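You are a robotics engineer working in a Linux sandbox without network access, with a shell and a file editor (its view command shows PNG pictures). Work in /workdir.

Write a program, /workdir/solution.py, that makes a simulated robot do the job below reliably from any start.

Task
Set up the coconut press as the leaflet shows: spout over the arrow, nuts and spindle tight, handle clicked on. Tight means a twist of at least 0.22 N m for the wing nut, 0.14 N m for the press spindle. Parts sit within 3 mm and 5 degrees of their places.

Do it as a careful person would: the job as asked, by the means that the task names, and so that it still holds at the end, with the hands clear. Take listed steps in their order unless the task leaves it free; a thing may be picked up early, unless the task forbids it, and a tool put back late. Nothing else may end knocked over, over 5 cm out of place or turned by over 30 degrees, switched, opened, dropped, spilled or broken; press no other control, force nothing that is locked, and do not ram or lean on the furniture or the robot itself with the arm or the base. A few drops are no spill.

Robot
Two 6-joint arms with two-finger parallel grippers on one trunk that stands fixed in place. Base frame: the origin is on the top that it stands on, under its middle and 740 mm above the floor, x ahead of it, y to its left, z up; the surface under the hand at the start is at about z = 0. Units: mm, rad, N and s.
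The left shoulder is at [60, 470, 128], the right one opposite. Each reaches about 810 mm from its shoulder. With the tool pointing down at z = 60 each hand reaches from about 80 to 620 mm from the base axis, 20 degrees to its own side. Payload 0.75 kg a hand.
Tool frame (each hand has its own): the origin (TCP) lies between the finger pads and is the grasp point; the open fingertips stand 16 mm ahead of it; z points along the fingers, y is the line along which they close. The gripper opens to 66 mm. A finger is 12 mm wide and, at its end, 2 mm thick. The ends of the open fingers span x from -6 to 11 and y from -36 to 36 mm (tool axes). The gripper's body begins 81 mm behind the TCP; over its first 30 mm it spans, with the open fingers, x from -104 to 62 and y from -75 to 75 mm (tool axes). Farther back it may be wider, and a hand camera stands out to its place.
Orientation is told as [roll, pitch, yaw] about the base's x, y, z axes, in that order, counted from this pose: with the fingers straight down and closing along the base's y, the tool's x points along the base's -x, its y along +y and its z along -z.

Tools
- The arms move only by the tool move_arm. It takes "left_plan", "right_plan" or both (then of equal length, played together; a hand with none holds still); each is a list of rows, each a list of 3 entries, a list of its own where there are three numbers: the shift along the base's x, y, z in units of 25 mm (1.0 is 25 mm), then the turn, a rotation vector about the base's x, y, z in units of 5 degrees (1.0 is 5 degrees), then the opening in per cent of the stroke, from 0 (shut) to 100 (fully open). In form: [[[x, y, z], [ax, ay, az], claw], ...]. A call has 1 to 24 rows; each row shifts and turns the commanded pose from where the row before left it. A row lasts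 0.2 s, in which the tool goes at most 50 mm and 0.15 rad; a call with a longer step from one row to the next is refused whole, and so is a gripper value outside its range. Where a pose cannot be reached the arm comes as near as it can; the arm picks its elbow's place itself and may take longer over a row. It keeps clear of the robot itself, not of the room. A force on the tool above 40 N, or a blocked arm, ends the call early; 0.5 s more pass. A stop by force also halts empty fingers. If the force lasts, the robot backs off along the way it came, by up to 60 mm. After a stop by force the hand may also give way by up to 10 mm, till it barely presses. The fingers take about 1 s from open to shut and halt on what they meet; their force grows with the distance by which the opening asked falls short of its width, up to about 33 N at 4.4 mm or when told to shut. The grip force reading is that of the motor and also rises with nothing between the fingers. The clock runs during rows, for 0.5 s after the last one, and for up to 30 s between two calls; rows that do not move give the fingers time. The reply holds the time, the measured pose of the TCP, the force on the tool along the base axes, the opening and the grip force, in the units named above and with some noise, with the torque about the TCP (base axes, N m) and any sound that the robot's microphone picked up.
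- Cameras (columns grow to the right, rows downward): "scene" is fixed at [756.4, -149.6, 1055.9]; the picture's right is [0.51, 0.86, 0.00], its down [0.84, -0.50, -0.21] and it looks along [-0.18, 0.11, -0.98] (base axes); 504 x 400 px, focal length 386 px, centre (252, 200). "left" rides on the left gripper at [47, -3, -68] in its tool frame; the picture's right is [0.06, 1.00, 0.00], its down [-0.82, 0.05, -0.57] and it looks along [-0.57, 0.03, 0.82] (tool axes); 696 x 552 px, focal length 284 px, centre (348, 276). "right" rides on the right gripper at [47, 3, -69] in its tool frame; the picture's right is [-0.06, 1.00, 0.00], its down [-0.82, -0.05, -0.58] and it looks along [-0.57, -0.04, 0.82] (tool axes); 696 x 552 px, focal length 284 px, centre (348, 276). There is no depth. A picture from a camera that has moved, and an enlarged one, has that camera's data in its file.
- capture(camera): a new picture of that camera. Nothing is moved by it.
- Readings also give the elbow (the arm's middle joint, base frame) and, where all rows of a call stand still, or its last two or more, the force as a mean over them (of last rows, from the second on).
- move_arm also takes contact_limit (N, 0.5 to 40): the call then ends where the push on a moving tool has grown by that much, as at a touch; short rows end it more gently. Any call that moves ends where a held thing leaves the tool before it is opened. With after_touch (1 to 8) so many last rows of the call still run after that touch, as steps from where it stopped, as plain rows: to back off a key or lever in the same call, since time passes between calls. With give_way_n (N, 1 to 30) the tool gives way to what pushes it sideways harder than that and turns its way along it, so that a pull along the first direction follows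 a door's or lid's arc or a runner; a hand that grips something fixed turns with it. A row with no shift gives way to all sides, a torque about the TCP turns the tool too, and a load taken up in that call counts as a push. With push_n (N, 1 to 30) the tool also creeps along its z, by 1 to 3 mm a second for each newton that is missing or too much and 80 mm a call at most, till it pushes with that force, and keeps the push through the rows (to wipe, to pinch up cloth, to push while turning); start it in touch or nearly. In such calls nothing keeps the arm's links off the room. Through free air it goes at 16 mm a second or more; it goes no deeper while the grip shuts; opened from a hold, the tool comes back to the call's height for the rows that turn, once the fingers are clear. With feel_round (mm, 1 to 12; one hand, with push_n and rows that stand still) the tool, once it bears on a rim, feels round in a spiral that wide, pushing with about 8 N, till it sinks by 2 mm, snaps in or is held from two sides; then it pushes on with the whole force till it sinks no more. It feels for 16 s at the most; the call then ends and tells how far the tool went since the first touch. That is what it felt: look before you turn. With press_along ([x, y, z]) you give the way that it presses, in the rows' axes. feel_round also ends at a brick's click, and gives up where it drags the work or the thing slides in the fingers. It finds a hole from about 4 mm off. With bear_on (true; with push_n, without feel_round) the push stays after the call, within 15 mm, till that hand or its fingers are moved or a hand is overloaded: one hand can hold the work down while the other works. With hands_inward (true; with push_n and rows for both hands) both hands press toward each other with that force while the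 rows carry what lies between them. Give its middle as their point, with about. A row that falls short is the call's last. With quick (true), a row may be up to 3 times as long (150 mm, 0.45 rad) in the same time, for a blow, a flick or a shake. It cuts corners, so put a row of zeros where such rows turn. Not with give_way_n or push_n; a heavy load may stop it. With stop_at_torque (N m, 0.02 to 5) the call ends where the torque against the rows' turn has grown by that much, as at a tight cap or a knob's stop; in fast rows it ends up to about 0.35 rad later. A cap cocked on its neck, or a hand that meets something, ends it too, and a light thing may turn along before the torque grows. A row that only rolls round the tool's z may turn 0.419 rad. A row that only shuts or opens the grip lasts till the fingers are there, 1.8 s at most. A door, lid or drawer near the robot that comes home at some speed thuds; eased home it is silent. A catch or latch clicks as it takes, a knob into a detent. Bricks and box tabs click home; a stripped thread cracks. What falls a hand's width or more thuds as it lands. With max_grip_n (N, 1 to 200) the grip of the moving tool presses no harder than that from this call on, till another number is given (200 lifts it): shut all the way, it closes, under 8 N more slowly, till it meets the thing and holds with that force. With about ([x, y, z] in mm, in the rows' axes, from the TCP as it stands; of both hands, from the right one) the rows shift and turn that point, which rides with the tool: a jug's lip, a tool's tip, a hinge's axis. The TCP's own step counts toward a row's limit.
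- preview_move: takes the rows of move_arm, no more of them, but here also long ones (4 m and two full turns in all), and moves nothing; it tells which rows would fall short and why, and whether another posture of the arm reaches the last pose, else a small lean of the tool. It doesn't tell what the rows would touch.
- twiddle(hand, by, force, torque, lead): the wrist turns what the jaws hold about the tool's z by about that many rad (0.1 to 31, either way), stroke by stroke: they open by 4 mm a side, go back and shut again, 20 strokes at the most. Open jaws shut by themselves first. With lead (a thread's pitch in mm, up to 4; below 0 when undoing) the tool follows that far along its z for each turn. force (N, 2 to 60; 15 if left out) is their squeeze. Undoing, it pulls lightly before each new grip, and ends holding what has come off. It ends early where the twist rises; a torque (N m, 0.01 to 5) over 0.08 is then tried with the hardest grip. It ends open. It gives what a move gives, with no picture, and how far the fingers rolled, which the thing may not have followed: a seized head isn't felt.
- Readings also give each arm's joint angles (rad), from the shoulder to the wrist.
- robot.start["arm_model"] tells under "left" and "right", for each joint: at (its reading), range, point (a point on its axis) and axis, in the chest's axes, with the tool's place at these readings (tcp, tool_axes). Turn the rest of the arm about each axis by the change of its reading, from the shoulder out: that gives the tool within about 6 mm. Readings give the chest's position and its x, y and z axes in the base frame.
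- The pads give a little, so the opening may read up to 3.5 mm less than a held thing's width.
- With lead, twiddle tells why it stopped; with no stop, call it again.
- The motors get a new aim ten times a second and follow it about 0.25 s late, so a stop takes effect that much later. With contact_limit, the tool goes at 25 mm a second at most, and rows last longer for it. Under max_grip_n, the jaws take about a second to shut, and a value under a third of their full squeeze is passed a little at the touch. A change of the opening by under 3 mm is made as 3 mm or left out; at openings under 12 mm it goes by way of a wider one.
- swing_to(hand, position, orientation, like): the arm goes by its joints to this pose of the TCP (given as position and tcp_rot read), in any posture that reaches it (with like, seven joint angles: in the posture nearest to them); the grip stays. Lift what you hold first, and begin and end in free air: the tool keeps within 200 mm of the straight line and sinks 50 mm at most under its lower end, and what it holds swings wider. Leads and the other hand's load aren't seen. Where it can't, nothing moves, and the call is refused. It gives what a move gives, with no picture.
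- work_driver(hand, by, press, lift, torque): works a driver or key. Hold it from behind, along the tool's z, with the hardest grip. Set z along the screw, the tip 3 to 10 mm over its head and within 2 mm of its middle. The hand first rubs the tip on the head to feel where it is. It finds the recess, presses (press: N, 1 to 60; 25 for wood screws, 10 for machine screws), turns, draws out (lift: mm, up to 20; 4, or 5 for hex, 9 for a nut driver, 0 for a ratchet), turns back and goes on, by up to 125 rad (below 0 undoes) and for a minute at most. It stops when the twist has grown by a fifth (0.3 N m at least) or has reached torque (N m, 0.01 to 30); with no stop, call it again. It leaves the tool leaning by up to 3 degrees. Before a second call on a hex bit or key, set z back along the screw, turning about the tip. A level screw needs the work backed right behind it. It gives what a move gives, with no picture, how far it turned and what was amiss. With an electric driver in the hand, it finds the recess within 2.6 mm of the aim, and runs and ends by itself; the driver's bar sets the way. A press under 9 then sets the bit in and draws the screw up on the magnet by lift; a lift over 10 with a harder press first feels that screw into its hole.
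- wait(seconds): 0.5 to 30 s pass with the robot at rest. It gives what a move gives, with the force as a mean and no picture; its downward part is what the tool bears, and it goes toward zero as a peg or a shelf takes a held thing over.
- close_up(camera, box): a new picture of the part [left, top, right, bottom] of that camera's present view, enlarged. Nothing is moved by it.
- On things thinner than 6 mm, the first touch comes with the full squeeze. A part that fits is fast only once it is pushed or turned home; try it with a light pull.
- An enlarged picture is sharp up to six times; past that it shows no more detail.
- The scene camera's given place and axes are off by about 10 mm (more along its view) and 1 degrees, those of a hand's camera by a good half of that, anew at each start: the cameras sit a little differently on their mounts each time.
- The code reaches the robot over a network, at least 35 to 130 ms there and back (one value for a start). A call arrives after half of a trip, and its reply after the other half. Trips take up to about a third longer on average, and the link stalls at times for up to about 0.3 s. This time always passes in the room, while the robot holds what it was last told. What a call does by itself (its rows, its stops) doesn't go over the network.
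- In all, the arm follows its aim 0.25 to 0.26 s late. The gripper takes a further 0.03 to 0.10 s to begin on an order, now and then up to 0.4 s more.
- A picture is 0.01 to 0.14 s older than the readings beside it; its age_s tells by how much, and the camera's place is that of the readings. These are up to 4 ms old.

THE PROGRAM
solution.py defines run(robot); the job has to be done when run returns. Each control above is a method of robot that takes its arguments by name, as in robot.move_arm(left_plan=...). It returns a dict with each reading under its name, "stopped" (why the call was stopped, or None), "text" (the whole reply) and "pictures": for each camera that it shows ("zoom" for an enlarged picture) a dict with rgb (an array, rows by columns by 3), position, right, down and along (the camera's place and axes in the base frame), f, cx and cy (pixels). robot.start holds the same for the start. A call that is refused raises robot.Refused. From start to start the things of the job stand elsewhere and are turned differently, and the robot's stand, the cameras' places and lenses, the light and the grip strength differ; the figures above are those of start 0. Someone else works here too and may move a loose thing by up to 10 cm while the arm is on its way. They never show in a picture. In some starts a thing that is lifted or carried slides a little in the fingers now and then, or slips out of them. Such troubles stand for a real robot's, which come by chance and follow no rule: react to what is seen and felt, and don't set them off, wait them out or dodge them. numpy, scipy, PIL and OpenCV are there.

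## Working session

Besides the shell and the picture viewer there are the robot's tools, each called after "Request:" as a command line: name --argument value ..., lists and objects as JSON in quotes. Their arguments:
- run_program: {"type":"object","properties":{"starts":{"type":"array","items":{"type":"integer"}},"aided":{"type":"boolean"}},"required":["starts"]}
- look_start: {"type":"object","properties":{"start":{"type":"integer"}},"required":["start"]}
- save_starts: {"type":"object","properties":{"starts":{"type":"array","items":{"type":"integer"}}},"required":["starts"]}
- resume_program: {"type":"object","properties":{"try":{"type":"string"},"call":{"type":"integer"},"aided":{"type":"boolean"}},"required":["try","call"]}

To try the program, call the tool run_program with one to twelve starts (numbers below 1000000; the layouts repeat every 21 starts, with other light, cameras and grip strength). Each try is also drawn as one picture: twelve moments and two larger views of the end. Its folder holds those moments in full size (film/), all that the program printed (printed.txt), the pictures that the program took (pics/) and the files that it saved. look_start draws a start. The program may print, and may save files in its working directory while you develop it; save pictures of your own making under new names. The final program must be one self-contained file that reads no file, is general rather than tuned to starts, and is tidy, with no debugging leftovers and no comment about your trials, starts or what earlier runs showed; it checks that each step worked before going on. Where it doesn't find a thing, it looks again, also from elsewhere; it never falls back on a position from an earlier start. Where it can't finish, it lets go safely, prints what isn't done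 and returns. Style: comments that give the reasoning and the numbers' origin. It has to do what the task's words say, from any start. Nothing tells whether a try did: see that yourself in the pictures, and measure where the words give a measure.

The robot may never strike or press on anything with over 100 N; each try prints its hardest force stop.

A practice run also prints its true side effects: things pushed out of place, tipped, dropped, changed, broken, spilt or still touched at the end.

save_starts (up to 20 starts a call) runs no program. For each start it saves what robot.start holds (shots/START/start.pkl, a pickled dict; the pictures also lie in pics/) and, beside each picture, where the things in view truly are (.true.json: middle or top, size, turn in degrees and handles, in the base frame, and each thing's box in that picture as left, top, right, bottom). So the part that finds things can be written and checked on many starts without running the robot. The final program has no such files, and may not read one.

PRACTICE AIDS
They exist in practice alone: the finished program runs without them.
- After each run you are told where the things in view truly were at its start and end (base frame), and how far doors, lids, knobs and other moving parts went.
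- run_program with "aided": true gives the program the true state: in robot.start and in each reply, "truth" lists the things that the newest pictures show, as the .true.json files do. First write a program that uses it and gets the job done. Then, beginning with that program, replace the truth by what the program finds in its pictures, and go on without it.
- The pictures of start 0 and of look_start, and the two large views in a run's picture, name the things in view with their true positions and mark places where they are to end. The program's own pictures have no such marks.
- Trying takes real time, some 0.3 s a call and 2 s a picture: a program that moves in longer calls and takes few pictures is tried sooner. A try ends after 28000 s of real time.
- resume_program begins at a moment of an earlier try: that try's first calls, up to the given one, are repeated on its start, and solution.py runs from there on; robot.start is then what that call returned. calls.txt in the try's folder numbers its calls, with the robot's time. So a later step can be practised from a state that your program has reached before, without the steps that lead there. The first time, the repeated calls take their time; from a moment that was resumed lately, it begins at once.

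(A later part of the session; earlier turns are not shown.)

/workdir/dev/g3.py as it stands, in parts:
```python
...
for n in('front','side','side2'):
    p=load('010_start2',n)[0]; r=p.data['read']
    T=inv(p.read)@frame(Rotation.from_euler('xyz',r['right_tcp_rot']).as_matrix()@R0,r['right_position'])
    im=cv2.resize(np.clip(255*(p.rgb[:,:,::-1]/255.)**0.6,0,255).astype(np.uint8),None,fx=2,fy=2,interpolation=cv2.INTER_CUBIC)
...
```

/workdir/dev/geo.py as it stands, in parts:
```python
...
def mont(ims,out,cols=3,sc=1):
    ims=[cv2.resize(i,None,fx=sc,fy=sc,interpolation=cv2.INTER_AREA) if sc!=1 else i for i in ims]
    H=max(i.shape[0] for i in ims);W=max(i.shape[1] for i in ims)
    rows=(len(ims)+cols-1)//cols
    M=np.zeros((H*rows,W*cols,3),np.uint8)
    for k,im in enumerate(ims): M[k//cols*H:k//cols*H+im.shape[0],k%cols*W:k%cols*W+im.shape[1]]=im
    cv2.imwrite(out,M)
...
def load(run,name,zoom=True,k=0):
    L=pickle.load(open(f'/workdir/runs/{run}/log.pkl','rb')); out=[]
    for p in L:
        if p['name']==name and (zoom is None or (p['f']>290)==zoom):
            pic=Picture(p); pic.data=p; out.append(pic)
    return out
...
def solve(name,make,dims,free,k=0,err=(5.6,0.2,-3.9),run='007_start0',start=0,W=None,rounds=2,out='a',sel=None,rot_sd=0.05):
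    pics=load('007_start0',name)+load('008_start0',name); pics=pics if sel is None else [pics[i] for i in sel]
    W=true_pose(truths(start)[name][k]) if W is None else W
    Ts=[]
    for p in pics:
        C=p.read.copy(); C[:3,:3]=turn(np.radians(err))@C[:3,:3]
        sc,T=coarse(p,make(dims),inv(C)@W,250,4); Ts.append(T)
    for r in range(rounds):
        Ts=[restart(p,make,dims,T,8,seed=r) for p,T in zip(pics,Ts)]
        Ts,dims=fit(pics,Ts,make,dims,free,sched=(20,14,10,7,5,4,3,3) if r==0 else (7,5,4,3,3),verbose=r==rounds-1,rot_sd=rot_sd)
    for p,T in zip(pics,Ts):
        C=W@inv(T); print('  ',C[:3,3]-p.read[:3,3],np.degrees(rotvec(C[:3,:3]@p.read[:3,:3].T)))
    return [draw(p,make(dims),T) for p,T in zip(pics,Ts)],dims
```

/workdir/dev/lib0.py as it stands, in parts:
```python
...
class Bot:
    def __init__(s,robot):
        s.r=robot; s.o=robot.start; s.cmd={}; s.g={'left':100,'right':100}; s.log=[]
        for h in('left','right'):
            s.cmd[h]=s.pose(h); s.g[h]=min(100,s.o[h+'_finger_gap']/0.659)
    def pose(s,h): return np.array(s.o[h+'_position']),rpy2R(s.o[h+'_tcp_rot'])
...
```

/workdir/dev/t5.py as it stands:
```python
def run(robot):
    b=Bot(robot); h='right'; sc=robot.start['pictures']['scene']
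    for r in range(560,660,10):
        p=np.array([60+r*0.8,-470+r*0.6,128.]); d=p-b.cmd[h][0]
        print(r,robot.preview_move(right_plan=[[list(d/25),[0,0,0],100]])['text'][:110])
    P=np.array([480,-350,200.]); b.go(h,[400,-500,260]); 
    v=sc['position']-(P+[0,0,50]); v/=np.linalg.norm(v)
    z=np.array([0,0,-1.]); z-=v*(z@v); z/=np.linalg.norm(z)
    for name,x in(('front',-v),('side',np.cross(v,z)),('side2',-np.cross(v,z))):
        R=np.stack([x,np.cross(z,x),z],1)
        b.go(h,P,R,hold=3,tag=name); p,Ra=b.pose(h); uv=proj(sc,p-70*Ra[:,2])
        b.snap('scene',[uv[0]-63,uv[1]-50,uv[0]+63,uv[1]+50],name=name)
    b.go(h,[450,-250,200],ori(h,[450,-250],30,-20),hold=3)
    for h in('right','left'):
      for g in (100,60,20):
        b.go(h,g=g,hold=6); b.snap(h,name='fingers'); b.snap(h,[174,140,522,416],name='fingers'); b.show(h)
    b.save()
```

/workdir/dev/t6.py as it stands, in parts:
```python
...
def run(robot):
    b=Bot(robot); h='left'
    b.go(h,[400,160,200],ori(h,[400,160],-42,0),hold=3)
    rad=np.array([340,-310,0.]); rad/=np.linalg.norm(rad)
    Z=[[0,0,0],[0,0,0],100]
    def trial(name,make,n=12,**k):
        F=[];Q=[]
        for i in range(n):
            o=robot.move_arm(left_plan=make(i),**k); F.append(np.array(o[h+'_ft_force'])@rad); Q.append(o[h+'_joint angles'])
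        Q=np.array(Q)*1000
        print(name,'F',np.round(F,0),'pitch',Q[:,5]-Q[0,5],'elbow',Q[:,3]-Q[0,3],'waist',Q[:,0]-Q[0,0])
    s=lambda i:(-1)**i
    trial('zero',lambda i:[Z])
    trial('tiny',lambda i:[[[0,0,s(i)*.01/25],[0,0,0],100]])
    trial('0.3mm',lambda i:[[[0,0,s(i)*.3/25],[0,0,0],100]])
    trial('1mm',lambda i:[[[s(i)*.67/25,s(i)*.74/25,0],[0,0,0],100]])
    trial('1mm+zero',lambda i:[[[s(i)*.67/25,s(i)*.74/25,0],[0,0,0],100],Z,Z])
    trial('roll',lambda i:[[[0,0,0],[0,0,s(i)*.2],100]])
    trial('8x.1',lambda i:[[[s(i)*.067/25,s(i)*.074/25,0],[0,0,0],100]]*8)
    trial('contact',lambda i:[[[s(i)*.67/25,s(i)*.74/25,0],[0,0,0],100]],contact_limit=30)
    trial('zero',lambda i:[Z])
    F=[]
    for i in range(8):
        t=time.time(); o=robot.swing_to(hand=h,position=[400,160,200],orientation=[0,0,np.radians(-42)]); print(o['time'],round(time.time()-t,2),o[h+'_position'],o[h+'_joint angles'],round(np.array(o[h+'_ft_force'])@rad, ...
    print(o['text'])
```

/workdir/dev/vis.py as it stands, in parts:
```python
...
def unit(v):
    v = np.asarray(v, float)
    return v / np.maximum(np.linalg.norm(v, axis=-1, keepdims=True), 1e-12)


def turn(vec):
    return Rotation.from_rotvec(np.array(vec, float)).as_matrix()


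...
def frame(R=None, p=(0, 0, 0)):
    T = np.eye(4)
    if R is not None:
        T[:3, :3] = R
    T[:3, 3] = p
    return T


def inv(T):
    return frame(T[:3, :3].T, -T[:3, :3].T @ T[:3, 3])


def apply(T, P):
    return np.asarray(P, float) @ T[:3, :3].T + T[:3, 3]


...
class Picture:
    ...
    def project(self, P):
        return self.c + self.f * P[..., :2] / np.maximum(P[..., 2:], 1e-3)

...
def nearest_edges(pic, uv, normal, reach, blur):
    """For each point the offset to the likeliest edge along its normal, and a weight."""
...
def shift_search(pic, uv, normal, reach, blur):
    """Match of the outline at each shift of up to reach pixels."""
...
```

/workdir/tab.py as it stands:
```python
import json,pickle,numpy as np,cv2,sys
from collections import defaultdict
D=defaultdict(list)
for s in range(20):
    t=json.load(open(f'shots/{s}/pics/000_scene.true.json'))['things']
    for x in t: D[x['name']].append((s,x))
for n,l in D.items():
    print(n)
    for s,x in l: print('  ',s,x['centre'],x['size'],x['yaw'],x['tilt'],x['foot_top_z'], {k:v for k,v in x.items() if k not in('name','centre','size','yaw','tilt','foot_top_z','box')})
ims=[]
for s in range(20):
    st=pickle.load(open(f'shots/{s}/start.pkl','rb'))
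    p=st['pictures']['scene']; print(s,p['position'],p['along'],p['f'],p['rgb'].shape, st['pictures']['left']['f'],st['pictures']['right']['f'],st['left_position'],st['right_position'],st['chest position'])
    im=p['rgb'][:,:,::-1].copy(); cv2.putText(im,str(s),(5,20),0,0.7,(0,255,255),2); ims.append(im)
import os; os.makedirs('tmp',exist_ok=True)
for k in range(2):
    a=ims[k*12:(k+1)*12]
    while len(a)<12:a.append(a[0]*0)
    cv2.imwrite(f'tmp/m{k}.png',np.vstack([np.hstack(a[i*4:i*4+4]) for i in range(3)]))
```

View /workdir/tmp/a.png

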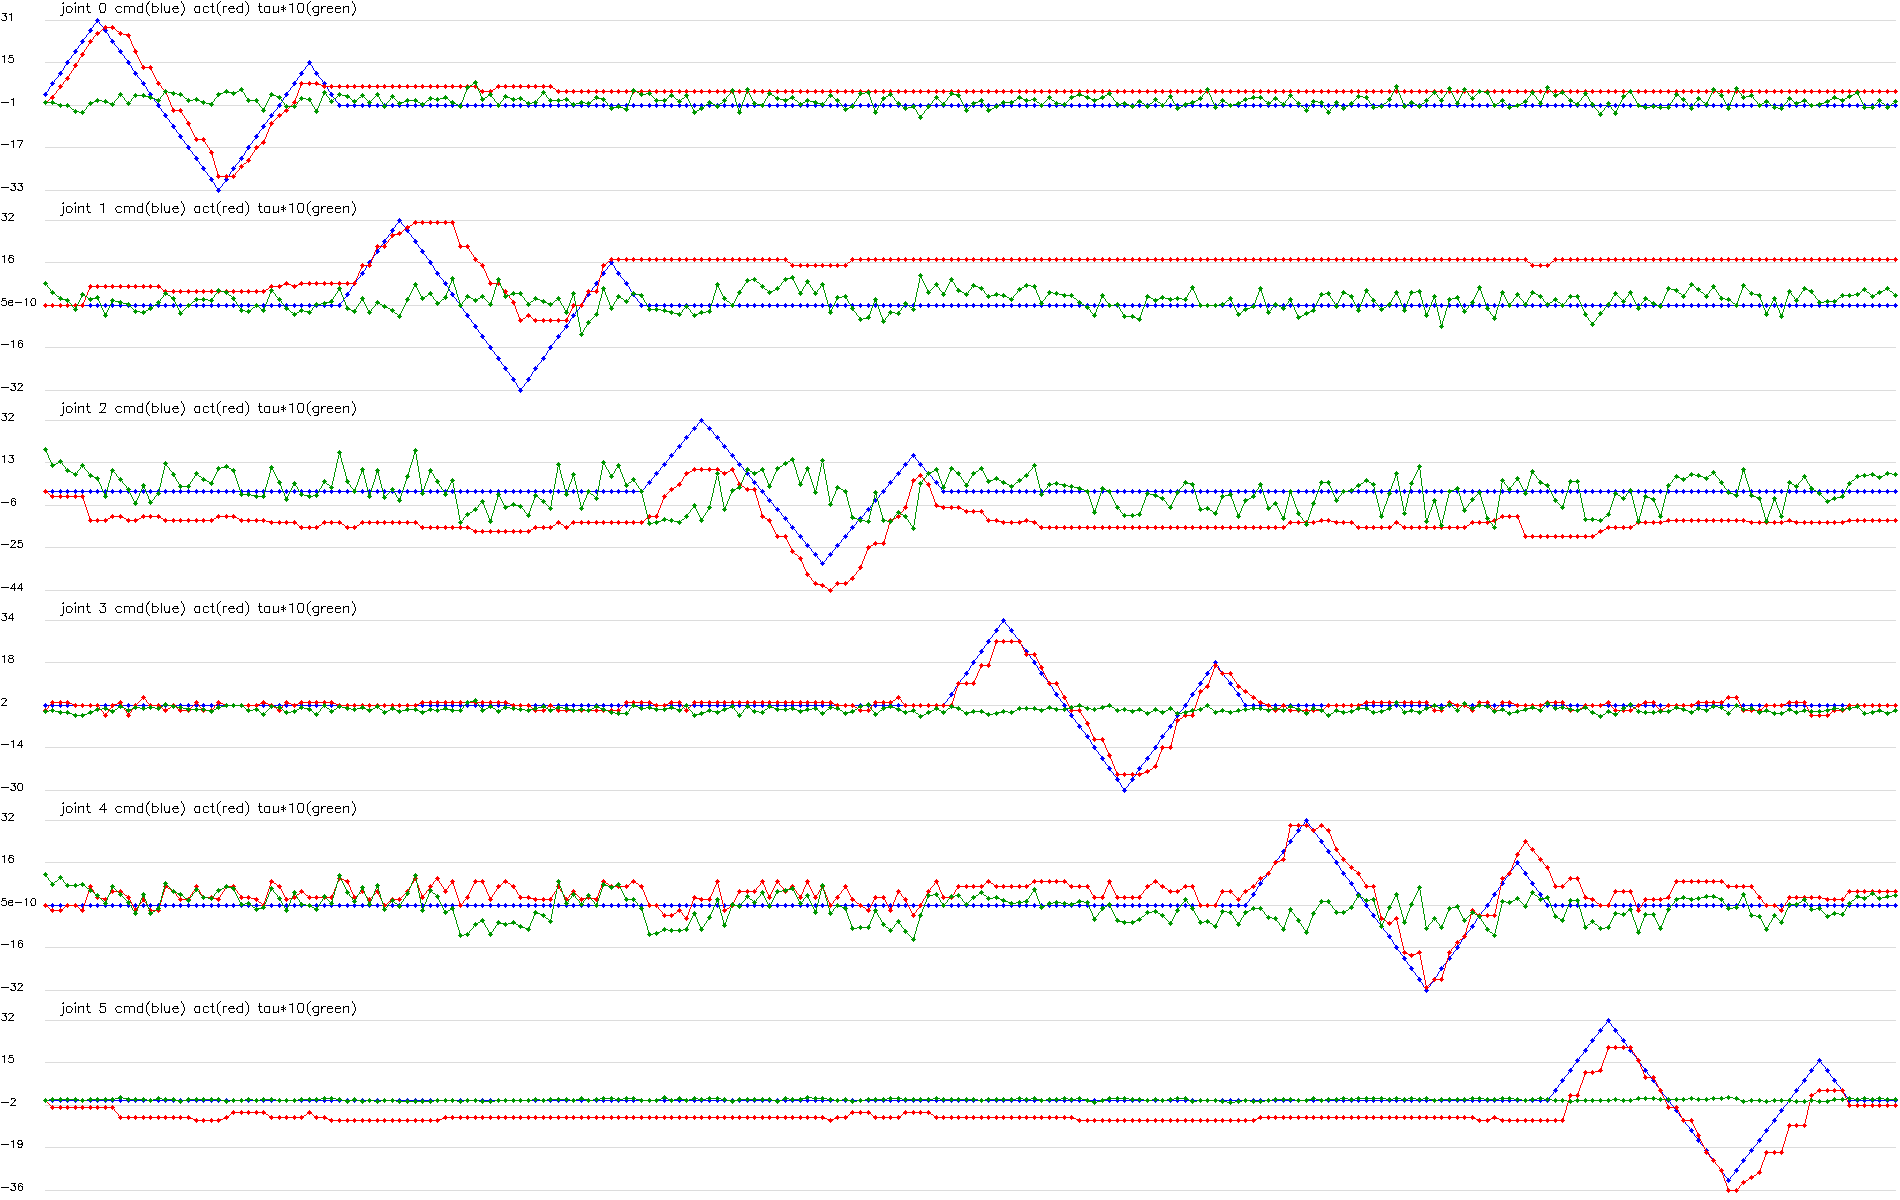

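```bash
cd /workdir/dev && cat > fing.py <<'E'
from geo import *
R0=np.diag([-1.,1,-1])
def rpy2R(a): return Rotation.from_euler('xyz',a).as_matrix()@R0
D=[]
for s in range(20):
    st=pickle.load(open(f'../shots/{s}/start.pkl','rb'))
    for h in('left','right'):
        D.append(((s,h),Picture(st['pictures'][h]),st[h+'_finger_gap'],frame(rpy2R(st[h+'_tcp_rot']),st[h+'_position'])))
for run,s in(('008_start0',0),('010_start2',2)):
    for p in load(run,'fingers',None):
        r=p.data['read'];h=p.data['cam']
        if r[h+'_finger_gap']>20: D.append(((s,h),p,r[h+'_finger_gap'],frame(rpy2R(r[h+'_tcp_rot']),r[h+'_position'])))
keys=sorted({d[0] for d in D}); 
names='xa xb ya za dx1 dy1 dx3 dy3 th'.split(); v=np.array([-6,6,0,16,-.25,.08,.35,.5,2.])
def pts(v,g):
    xa,xb,ya,za,dx1,dy1,dx3,dy3,th=v
    P=[];T=[]
    for s in(1,-1):
        for a,d,n in(((xa,g/2+ya,za),np.array([dx1,dy1,-1])*50,30),((xa,g/2+ya,za),np.array([xb-xa,0,0]),8),((xb,g/2+ya+th,za),np.array([dx3,dy3,-1])*24,25),((xb,g/2+ya,za),np.array([0,th,0]),2)):
            t=(np.arange(n)+.5)/n; P.append((np.array(a)+np.outer(t,d))*[1,s,1]); T.append(np.tile(unit(d)*[1,s,1],(n,1)))
    return np.vstack(P),np.vstack(T)
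X={k:np.zeros(6) for k in keys}
def uvs(d,v,x):
    k,pic,g,tool=d; T=inv(inv(tool)@pic.read@frame(turn(x[:3]),x[3:])); P,Tg=pts(v,g)
    uv=pic.project(apply(T,P)); n=pic.project(apply(T,P+.05*Tg))-uv
    return uv,unit(n[:,::-1]*(1,-1))
def edges(pic,uv,n,reach):
    return nearest_edges(pic,uv,n,reach,1. if reach<6 else 2.)
if __name__=='__main__':
  for d in D[:40]:
    uv,n=uvs(d,v,X[d[0]]); ok=(uv>3).all(1)&(uv<d[1].size-4).all(1)
    near=np.zeros(len(uv),bool); near[[*range(10),*range(30,48),*range(65,75),*range(95,113)]]=1
    sc,sh=shift_search(d[1],uv[ok&near],n[ok&near],30,2); X[d[0]][3:5]=-sh*95/d[1].f
  for reach in(30,30,24,20,16,12,10,8,6,5,4,3,3,3):
    nv=len(v); N=nv+6*len(keys); Js=[];offs=[];ws=[]
    for d in D:
        x=X[d[0]]; uv,n=uvs(d,v,x); ok=(uv>3).all(1)&(uv<d[1].size-4).all(1)
        off,w=edges(d[1],uv[ok],n[ok],reach); J=np.zeros((ok.sum(),N)); i=nv+6*keys.index(d[0])
        for k in range(nv): J[:,k]=((uvs(d,v+np.eye(nv)[k]*1e-4,x)[0]-uv)*n).sum(1)[ok]/1e-4
        for k in range(6): J[:,i+k]=((uvs(d,v,x+np.eye(6)[k]*1e-5)[0]-uv)*n).sum(1)[ok]/1e-5
        Js.append(J);offs.append(off);ws.append(w)
    J=np.vstack(Js);off=np.concatenate(offs);w=np.concatenate(ws)*.3
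    cur=np.r_[v,np.concatenate([X[k] for k in keys])]; mean=np.r_[-6,6,0,16,-.25,.08,.35,.5,2,np.zeros(N-nv)]
    sd=np.r_[3,3,2,.05,1,1,1,1,.5,np.tile([.007]*3+[3.5]*3,len(keys))]
    x=np.zeros(N)
    for it in range(6):
        r=off-J@x; ww=w/(1+(r/(reach*(0.5 if it<2 else 0.2)))**2)**2
        H=J.T@(J*ww[:,None])+np.diag(1/sd**2); x=np.linalg.solve(H,J.T@(ww*off)+(mean-cur)/sd**2)
    cur+=x; v=cur[:nv]
    for i,k in enumerate(keys): X[k]=cur[nv+6*i:nv+6*i+6]
  print(dict(zip(names,v.round(3))),np.sqrt(np.diag(np.linalg.inv(H)))[:nv])
  print([round(float((abs(o)<1).mean()),2) for o in offs])
  A=np.array([X[k] for k in keys])*[57.3,57.3,57.3,1,1,1]; print(A.mean(0),A.std(0)); print(A[:6])
  ims=[]
  for d in D[40:]:
    im=d[1].rgb[:,:,::-1].copy()
    for u in uvs(d,v,X[d[0]])[0]: cv2.circle(im,(int(round(u[0]*16)),int(round(u[1]*16))),16,(0,0,255),-1,cv2.LINE_AA,4)
    ims.append(im)
  mont([ims[i] for i in(0,2,4,6,8,10)],'../tmp/a.png',3,.9)
  pickle.dump((v,X),open('fing.pkl','wb'))
E
python fing.py
```

```text
{'xa': np.float64(-2.955), 'xb': np.float64(6.84), 'ya': np.float64(-0.302), 'za': np.float64(16.002), 'dx1': np.float64(-0.35), 'dy1': np.float64(0.094), 'dx3': np.float64(0.212), 'dy3': np.float64(0.402), 'th': np.float64(1.565)} [0.56 0.55 0.09 0.05 0.01 0.   0.01 0.02 0.16]
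[0.98, 0.77, 0.36, 0.98, 0.97, 0.74, 0.96, 0.98, 0.95, 0.97, 0.97, 0.91, 0.96, 0.93, 1.0, 0.96, 0.98, 0.96, 0.95, 0.98, 1.0, 0.94, 1.0, 0.92, 0.99, 0.98, 0.98, 0.96, 1.0, 0.73, 0.96, 0.86, 0.99, 0.96, 0.73, 0.95, 0.9, 0.95, 1.0, 0.55, 0.62, 0.96, 0.95, 0.91, 0.89, 0.98, 0.98, 0.98, 0.85, 0.94, 0.98]
[-0.01  0.    0.01  1.05  0.2  -0.07] [0.12 0.15 0.31 3.74 3.63 6.3 ]
[[-0.01  0.04  0.11 -3.85  5.01  0.37]
 [-0.13  0.01 -0.5   5.36 -0.27  4.23]
 [ 0.08  0.28  0.12  8.72 -8.39 -3.14]
 [-0.09  0.01  0.01  3.33  7.55 -1.48]
 [ 0.06 -0.07 -0.58 -0.1   3.93 -8.79]
 [-0.24 -0.27 -0.12  0.82 -4.28  4.47]]
```

View /workdir/tmp/a.png

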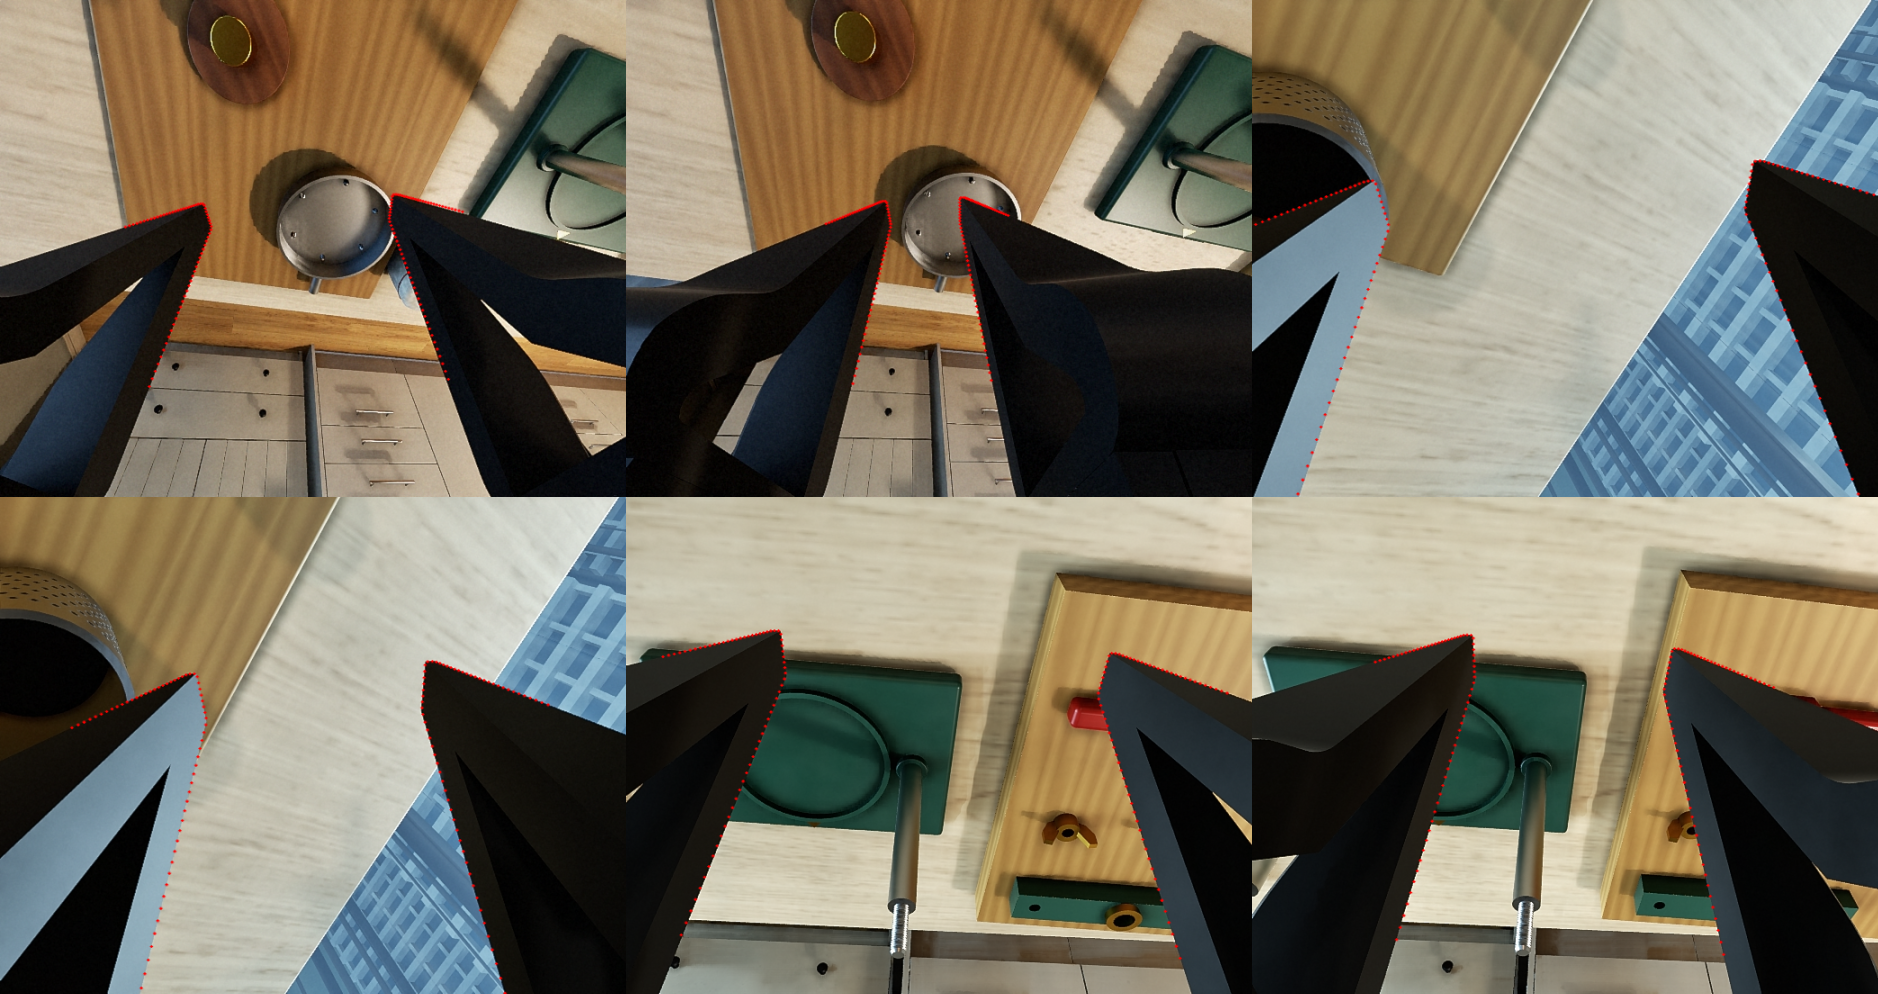

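```bash
cd /workdir/dev && python cal2.py 2>&1 | grep -v '^ \[\|^\[\[' ; cd .. && python tab.py | sed -n '/press spindle/,$p' | awk '/leaflet|rack|board/{p=1} p' | cut -c1-75 | head -90
```

```text
left fk err [0.88 0.59 0.53] [ 46.59  -3.72 -68.04] [0.12 0.14 0.17]
0 [ 0.49  2.17 -2.87 -3.32  4.42 -3.82  0.14  0.09  0.24 -3.42  7.1  -2.95  0.    0.    0.    0.    0.    0.    0.    0.    0.    0.    0.    0.  ]
   rms [0.93 1.15 1.35 0.19 0.16 0.22]
1 [ 1.02  0.72 -1.37 -3.33  4.52 -3.31  0.04  0.11  0.27 -4.26  4.25 -1.36 -0.    0.    0.   -0.   -0.    0.   -0.   -0.   -0.    8.98 -1.29 -1.75]
   rms [0.99 1.28 0.44 0.15 0.11 0.21]
2 [ 1.02  1.18 -1.86 -3.32  4.48 -3.3   0.04  0.11  0.27 -4.29  3.85 -0.59 -0.    0.15 -0.31 -0.16  0.   -0.01 -0.   -0.   -0.    8.28 -0.58 -0.04]
   rms [1.01 1.24 0.4  0.15 0.11 0.21]
right fk err [0.62 0.65 0.74] [ 46.2    2.46 -69.26] [0.11 0.16 0.12]
0 [-1.23 -0.18  0.25  3.13  0.49  2.06 -0.43  0.12  0.11  3.05  0.17  1.67  0.    0.    0.    0.    0.    0.    0.    0.    0.    0.    0.    0.  ]
   rms [0.36 0.78 0.54 0.25 0.1  0.13]
1 [-1.16 -0.25  0.51  3.13  0.33  2.11 -0.45  0.11  0.1   3.38 -0.25  2.15  0.   -0.    0.   -0.    0.   -0.   -0.    0.    0.    0.81 -0.62  1.29]
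   rms [0.33 0.75 0.56 0.25 0.1  0.13]
2 [-1.16 -0.61  0.89  3.14  0.27  2.11 -0.46  0.1   0.09  3.43 -0.    1.72 -0.   -0.16  0.21  0.01  0.04  0.   -0.    0.    0.    1.02 -0.42  0.93]
   rms [0.33 0.73 0.56 0.24 0.11 0.12]
coconut press leaflet
   0 [186.0, 49.0, 133.0] [420.0, 193.0, 265.0] 89.0 0 [0.0, 265.0] {}
   1 [178.0, 41.0, 133.0] [420.0, 193.0, 265.0] 88.0 0 [0.0, 265.0] {}
   2 [172.0, 21.0, 133.0] [420.0, 193.0, 265.0] 91.0 0 [0.0, 265.0] {}
   3 [210.0, -19.0, 133.0] [420.0, 193.0, 265.0] 88.0 0 [0.0, 265.0] {}
   4 [190.0, 70.0, 133.0] [420.0, 193.0, 265.0] 83.0 0 [0.0, 265.0] {}
   5 [188.0, 51.0, 133.0] [420.0, 193.0, 265.0] 87.0 0 [0.0, 265.0] {}
   6 [192.0, 21.0, 133.0] [420.0, 193.0, 265.0] 89.0 0 [0.0, 265.0] {}
   7 [182.0, 39.0, 133.0] [420.0, 193.0, 265.0] 96.0 0 [0.0, 265.0] {}
   8 [173.0, 88.0, 133.0] [420.0, 193.0, 265.0] 87.0 0 [0.0, 265.0] {}
   9 [186.0, 83.0, 133.0] [420.0, 193.0, 265.0] 91.0 0 [0.0, 265.0] {}
   10 [196.0, 71.0, 133.0] [420.0, 193.0, 265.0] 96.0 0 [0.0, 265.0] {}
   11 [193.0, 74.0, 133.0] [420.0, 193.0, 265.0] 89.0 0 [0.0, 265.0] {}
   12 [178.0, 47.0, 133.0] [420.0, 193.0, 265.0] 86.0 0 [0.0, 265.0] {}
   13 [182.0, 47.0, 133.0] [420.0, 193.0, 265.0] 94.0 0 [0.0, 265.0] {}
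   14 [188.0, 48.0, 133.0] [420.0, 193.0, 265.0] 96.0 0 [0.0, 265.0] {}
   15 [208.0, 50.0, 133.0] [420.0, 193.0, 265.0] 90.0 0 [0.0, 265.0] {}
   16 [196.0, 58.0, 133.0] [420.0, 193.0, 265.0] 88.0 0 [0.0, 265.0] {}
   17 [202.0, 80.0, 133.0] [420.0, 193.0, 265.0] 91.0 0 [0.0, 265.0] {}
   18 [187.0, 49.0, 133.0] [420.0, 193.0, 265.0] 87.0 0 [0.0, 265.0] {}
   19 [185.0, 39.0, 133.0] [420.0, 193.0, 265.0] 95.0 0 [0.0, 265.0] {}
press parts rack
   0 [542.0, 330.0, 15.0] [260.0, 300.0, 29.0] 84.0 0 [0.0, 29.0] {}
   1 [555.0, 346.0, 15.0] [260.0, 300.0, 29.0] 92.0 0 [0.0, 29.0] {}
   2 [531.0, 285.0, 15.0] [260.0, 300.0, 29.0] 87.0 0 [0.0, 29.0] {}
   3 [547.0, 239.0, 15.0] [260.0, 300.0, 29.0] 92.0 0 [0.0, 29.0] {}
   4 [560.0, 351.0, 15.0] [260.0, 300.0, 29.0] 88.0 0 [0.0, 29.0] {}
   6 [559.0, 339.0, 15.0] [260.0, 300.0, 29.0] 90.0 0 [0.0, 29.0] {}
   8 [539.0, 340.0, 15.0] [260.0, 300.0, 29.0] 99.0 0 [0.0, 29.0] {}
   9 [545.0, 335.0, 15.0] [260.0, 300.0, 29.0] 93.0 0 [0.0, 29.0] {}
   12 [555.0, 342.0, 15.0] [260.0, 300.0, 29.0] 85.0 0 [0.0, 29.0] {}
   13 [560.0, 353.0, 15.0] [260.0, 300.0, 29.0] 88.0 0 [0.0, 29.0] {}
   15 [543.0, 338.0, 15.0] [260.0, 300.0, 29.0] 93.0 0 [0.0, 29.0] {}
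   17 [557.0, 353.0, 15.0] [260.0, 300.0, 29.0] 91.0 0 [0.0, 29.0] {}
   18 [542.0, 309.0, 15.0] [260.0, 300.0, 29.0] 89.0 0 [0.0, 29.0] {}
press parts board
   0 [544.0, -240.0, 5.0] [260.0, 300.0, 10.0] 90.0 0 [0.0, 10.0] {}
   1 [530.0, -235.0, 5.0] [260.0, 300.0, 10.0] 90.0 0 [0.0, 10.0] {}
   3 [530.0, -335.0, 5.0] [260.0, 300.0, 10.0] 90.0 0 [0.0, 10.0] {}
   4 [543.0, -262.0, 5.0] [260.0, 300.0, 10.0] 85.0 0 [0.0, 10.0] {}
   5 [530.0, -235.0, 5.0] [260.0, 300.0, 10.0] 90.0 0 [0.0, 10.0] {}
   6 [530.0, -235.0, 5.0] [260.0, 300.0, 10.0] 90.0 0 [0.0, 10.0] {}
   7 [540.0, -243.0, 5.0] [260.0, 300.0, 10.0] 90.0 0 [0.0, 10.0] {}
   8 [532.0, -239.0, 5.0] [260.0, 300.0, 10.0] 91.0 0 [0.0, 10.0] {}
   9 [537.0, -251.0, 5.0] [260.0, 300.0, 10.0] 88.0 0 [0.0, 10.0] {}
   10 [530.0, -235.0, 5.0] [260.0, 300.0, 10.0] 90.0 0 [0.0, 10.0] {}
   11 [530.0, -235.0, 5.0] [260.0, 300.0, 10.0] 90.0 0 [0.0, 10.0] {}
   12 [566.0, -259.0, 5.0] [260.0, 300.0, 10.0] 89.0 0 [0.0, 10.0] {}
   14 [533.0, -270.0, 5.0] [260.0, 300.0, 10.0] 92.0 0 [0.0, 10.0] {}
   15 [548.0, -242.0, 5.0] [260.0, 300.0, 10.0] 87.0 0 [0.0, 10.0] {}
   16 [542.0, -253.0, 5.0] [260.0, 300.0, 10.0] 87.0 0 [0.0, 10.0] {}
   17 [543.0, -245.0, 5.0] [260.0, 300.0, 10.0] 88.0 0 [0.0, 10.0] {}
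   19 [530.0, -235.0, 5.0] [260.0, 300.0, 10.0] 90.0 0 [0.0, 10.0] {}
0 [ 756.4 -149.6 1055.9] [-0.178   0.1052 -0.9784] 385.5 (400, 504, 3) 283.
1 [ 866.1  343.2 1360.1] [-0.2144 -0.2777 -0.9364] 498.6 (400, 504, 3) 283.
2 [1161.1 -860.6  739.8] [-0.6371  0.5499 -0.5401] 386.2 (400, 504, 3) 283.
3 [ 742.3 -353.7 1036. ] [-0.1409  0.2125 -0.967 ] 411.7 (400, 504, 3) 283.
4 [1065.6  451.7  774.9] [-0.5122 -0.4791 -0.7128] 416.3 (400, 504, 3) 283.
5 [ 875.8  107.5 1187.2] [-0.2986  0.0231 -0.9541] 385.5 (400, 504, 3) 283.
6 [ 767.1  -71.9 1090.7] [-0.1762  0.0278 -0.984 ] 427.4 (400, 504, 3) 283.
7 [ 895.3  343.5 1530.5] [-0.2709 -0.1248 -0.9545] 470.5 (400, 504, 3) 283.
8 [ 773.   170.  1061.3] [-0.1692 -0.2243 -0.9597] 359.4 (400, 504, 3) 283.
9 [993.5 443.  823.3] [-0.4425 -0.4633 -0.7678] 404.5 (400, 504, 3) 283.5 2
10 [ 830.   137.5 1228.1] [-0.2141 -0.0323 -0.9763] 334.3 (400, 504, 3) 283
11 [ 781.9  124.8 1236.3] [-0.1792 -0.0154 -0.9837] 345.6 (400, 504, 3) 283
12 [881.9 609.6 803.3] [-0.3091 -0.6032 -0.7352] 397.7 (400, 504, 3) 283.5 
13 [986.  621.1 760.9] [-0.4194 -0.6214 -0.6618] 384.8 (400, 504, 3) 283.5 
14 [ 848.   482.1 1164.2] [-0.3457 -0.3227 -0.8811] 352.5 (400, 504, 3) 283
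15 [ 777.4  230.6 1035.8] [-0.1755 -0.2776 -0.9445] 357.1 (400, 504, 3) 283
16 [1002.2 -442.9  907.1] [-0.4446  0.4596 -0.7688] 390.5 (400, 504, 3) 283
17 [ 738.     2.4 1071.8] [-0.1479 -0.0162 -0.9889] 458.3 (400, 504, 3) 283
18 [ 860.6 -400.1 1140.3] [-0.3332  0.1862 -0.9243] 378.0 (400, 504, 3) 283
19 [ 818.8  349.7 1180.5] [-0.312  -0.1689 -0.935 ] 344.2 (400, 504, 3) 283
```

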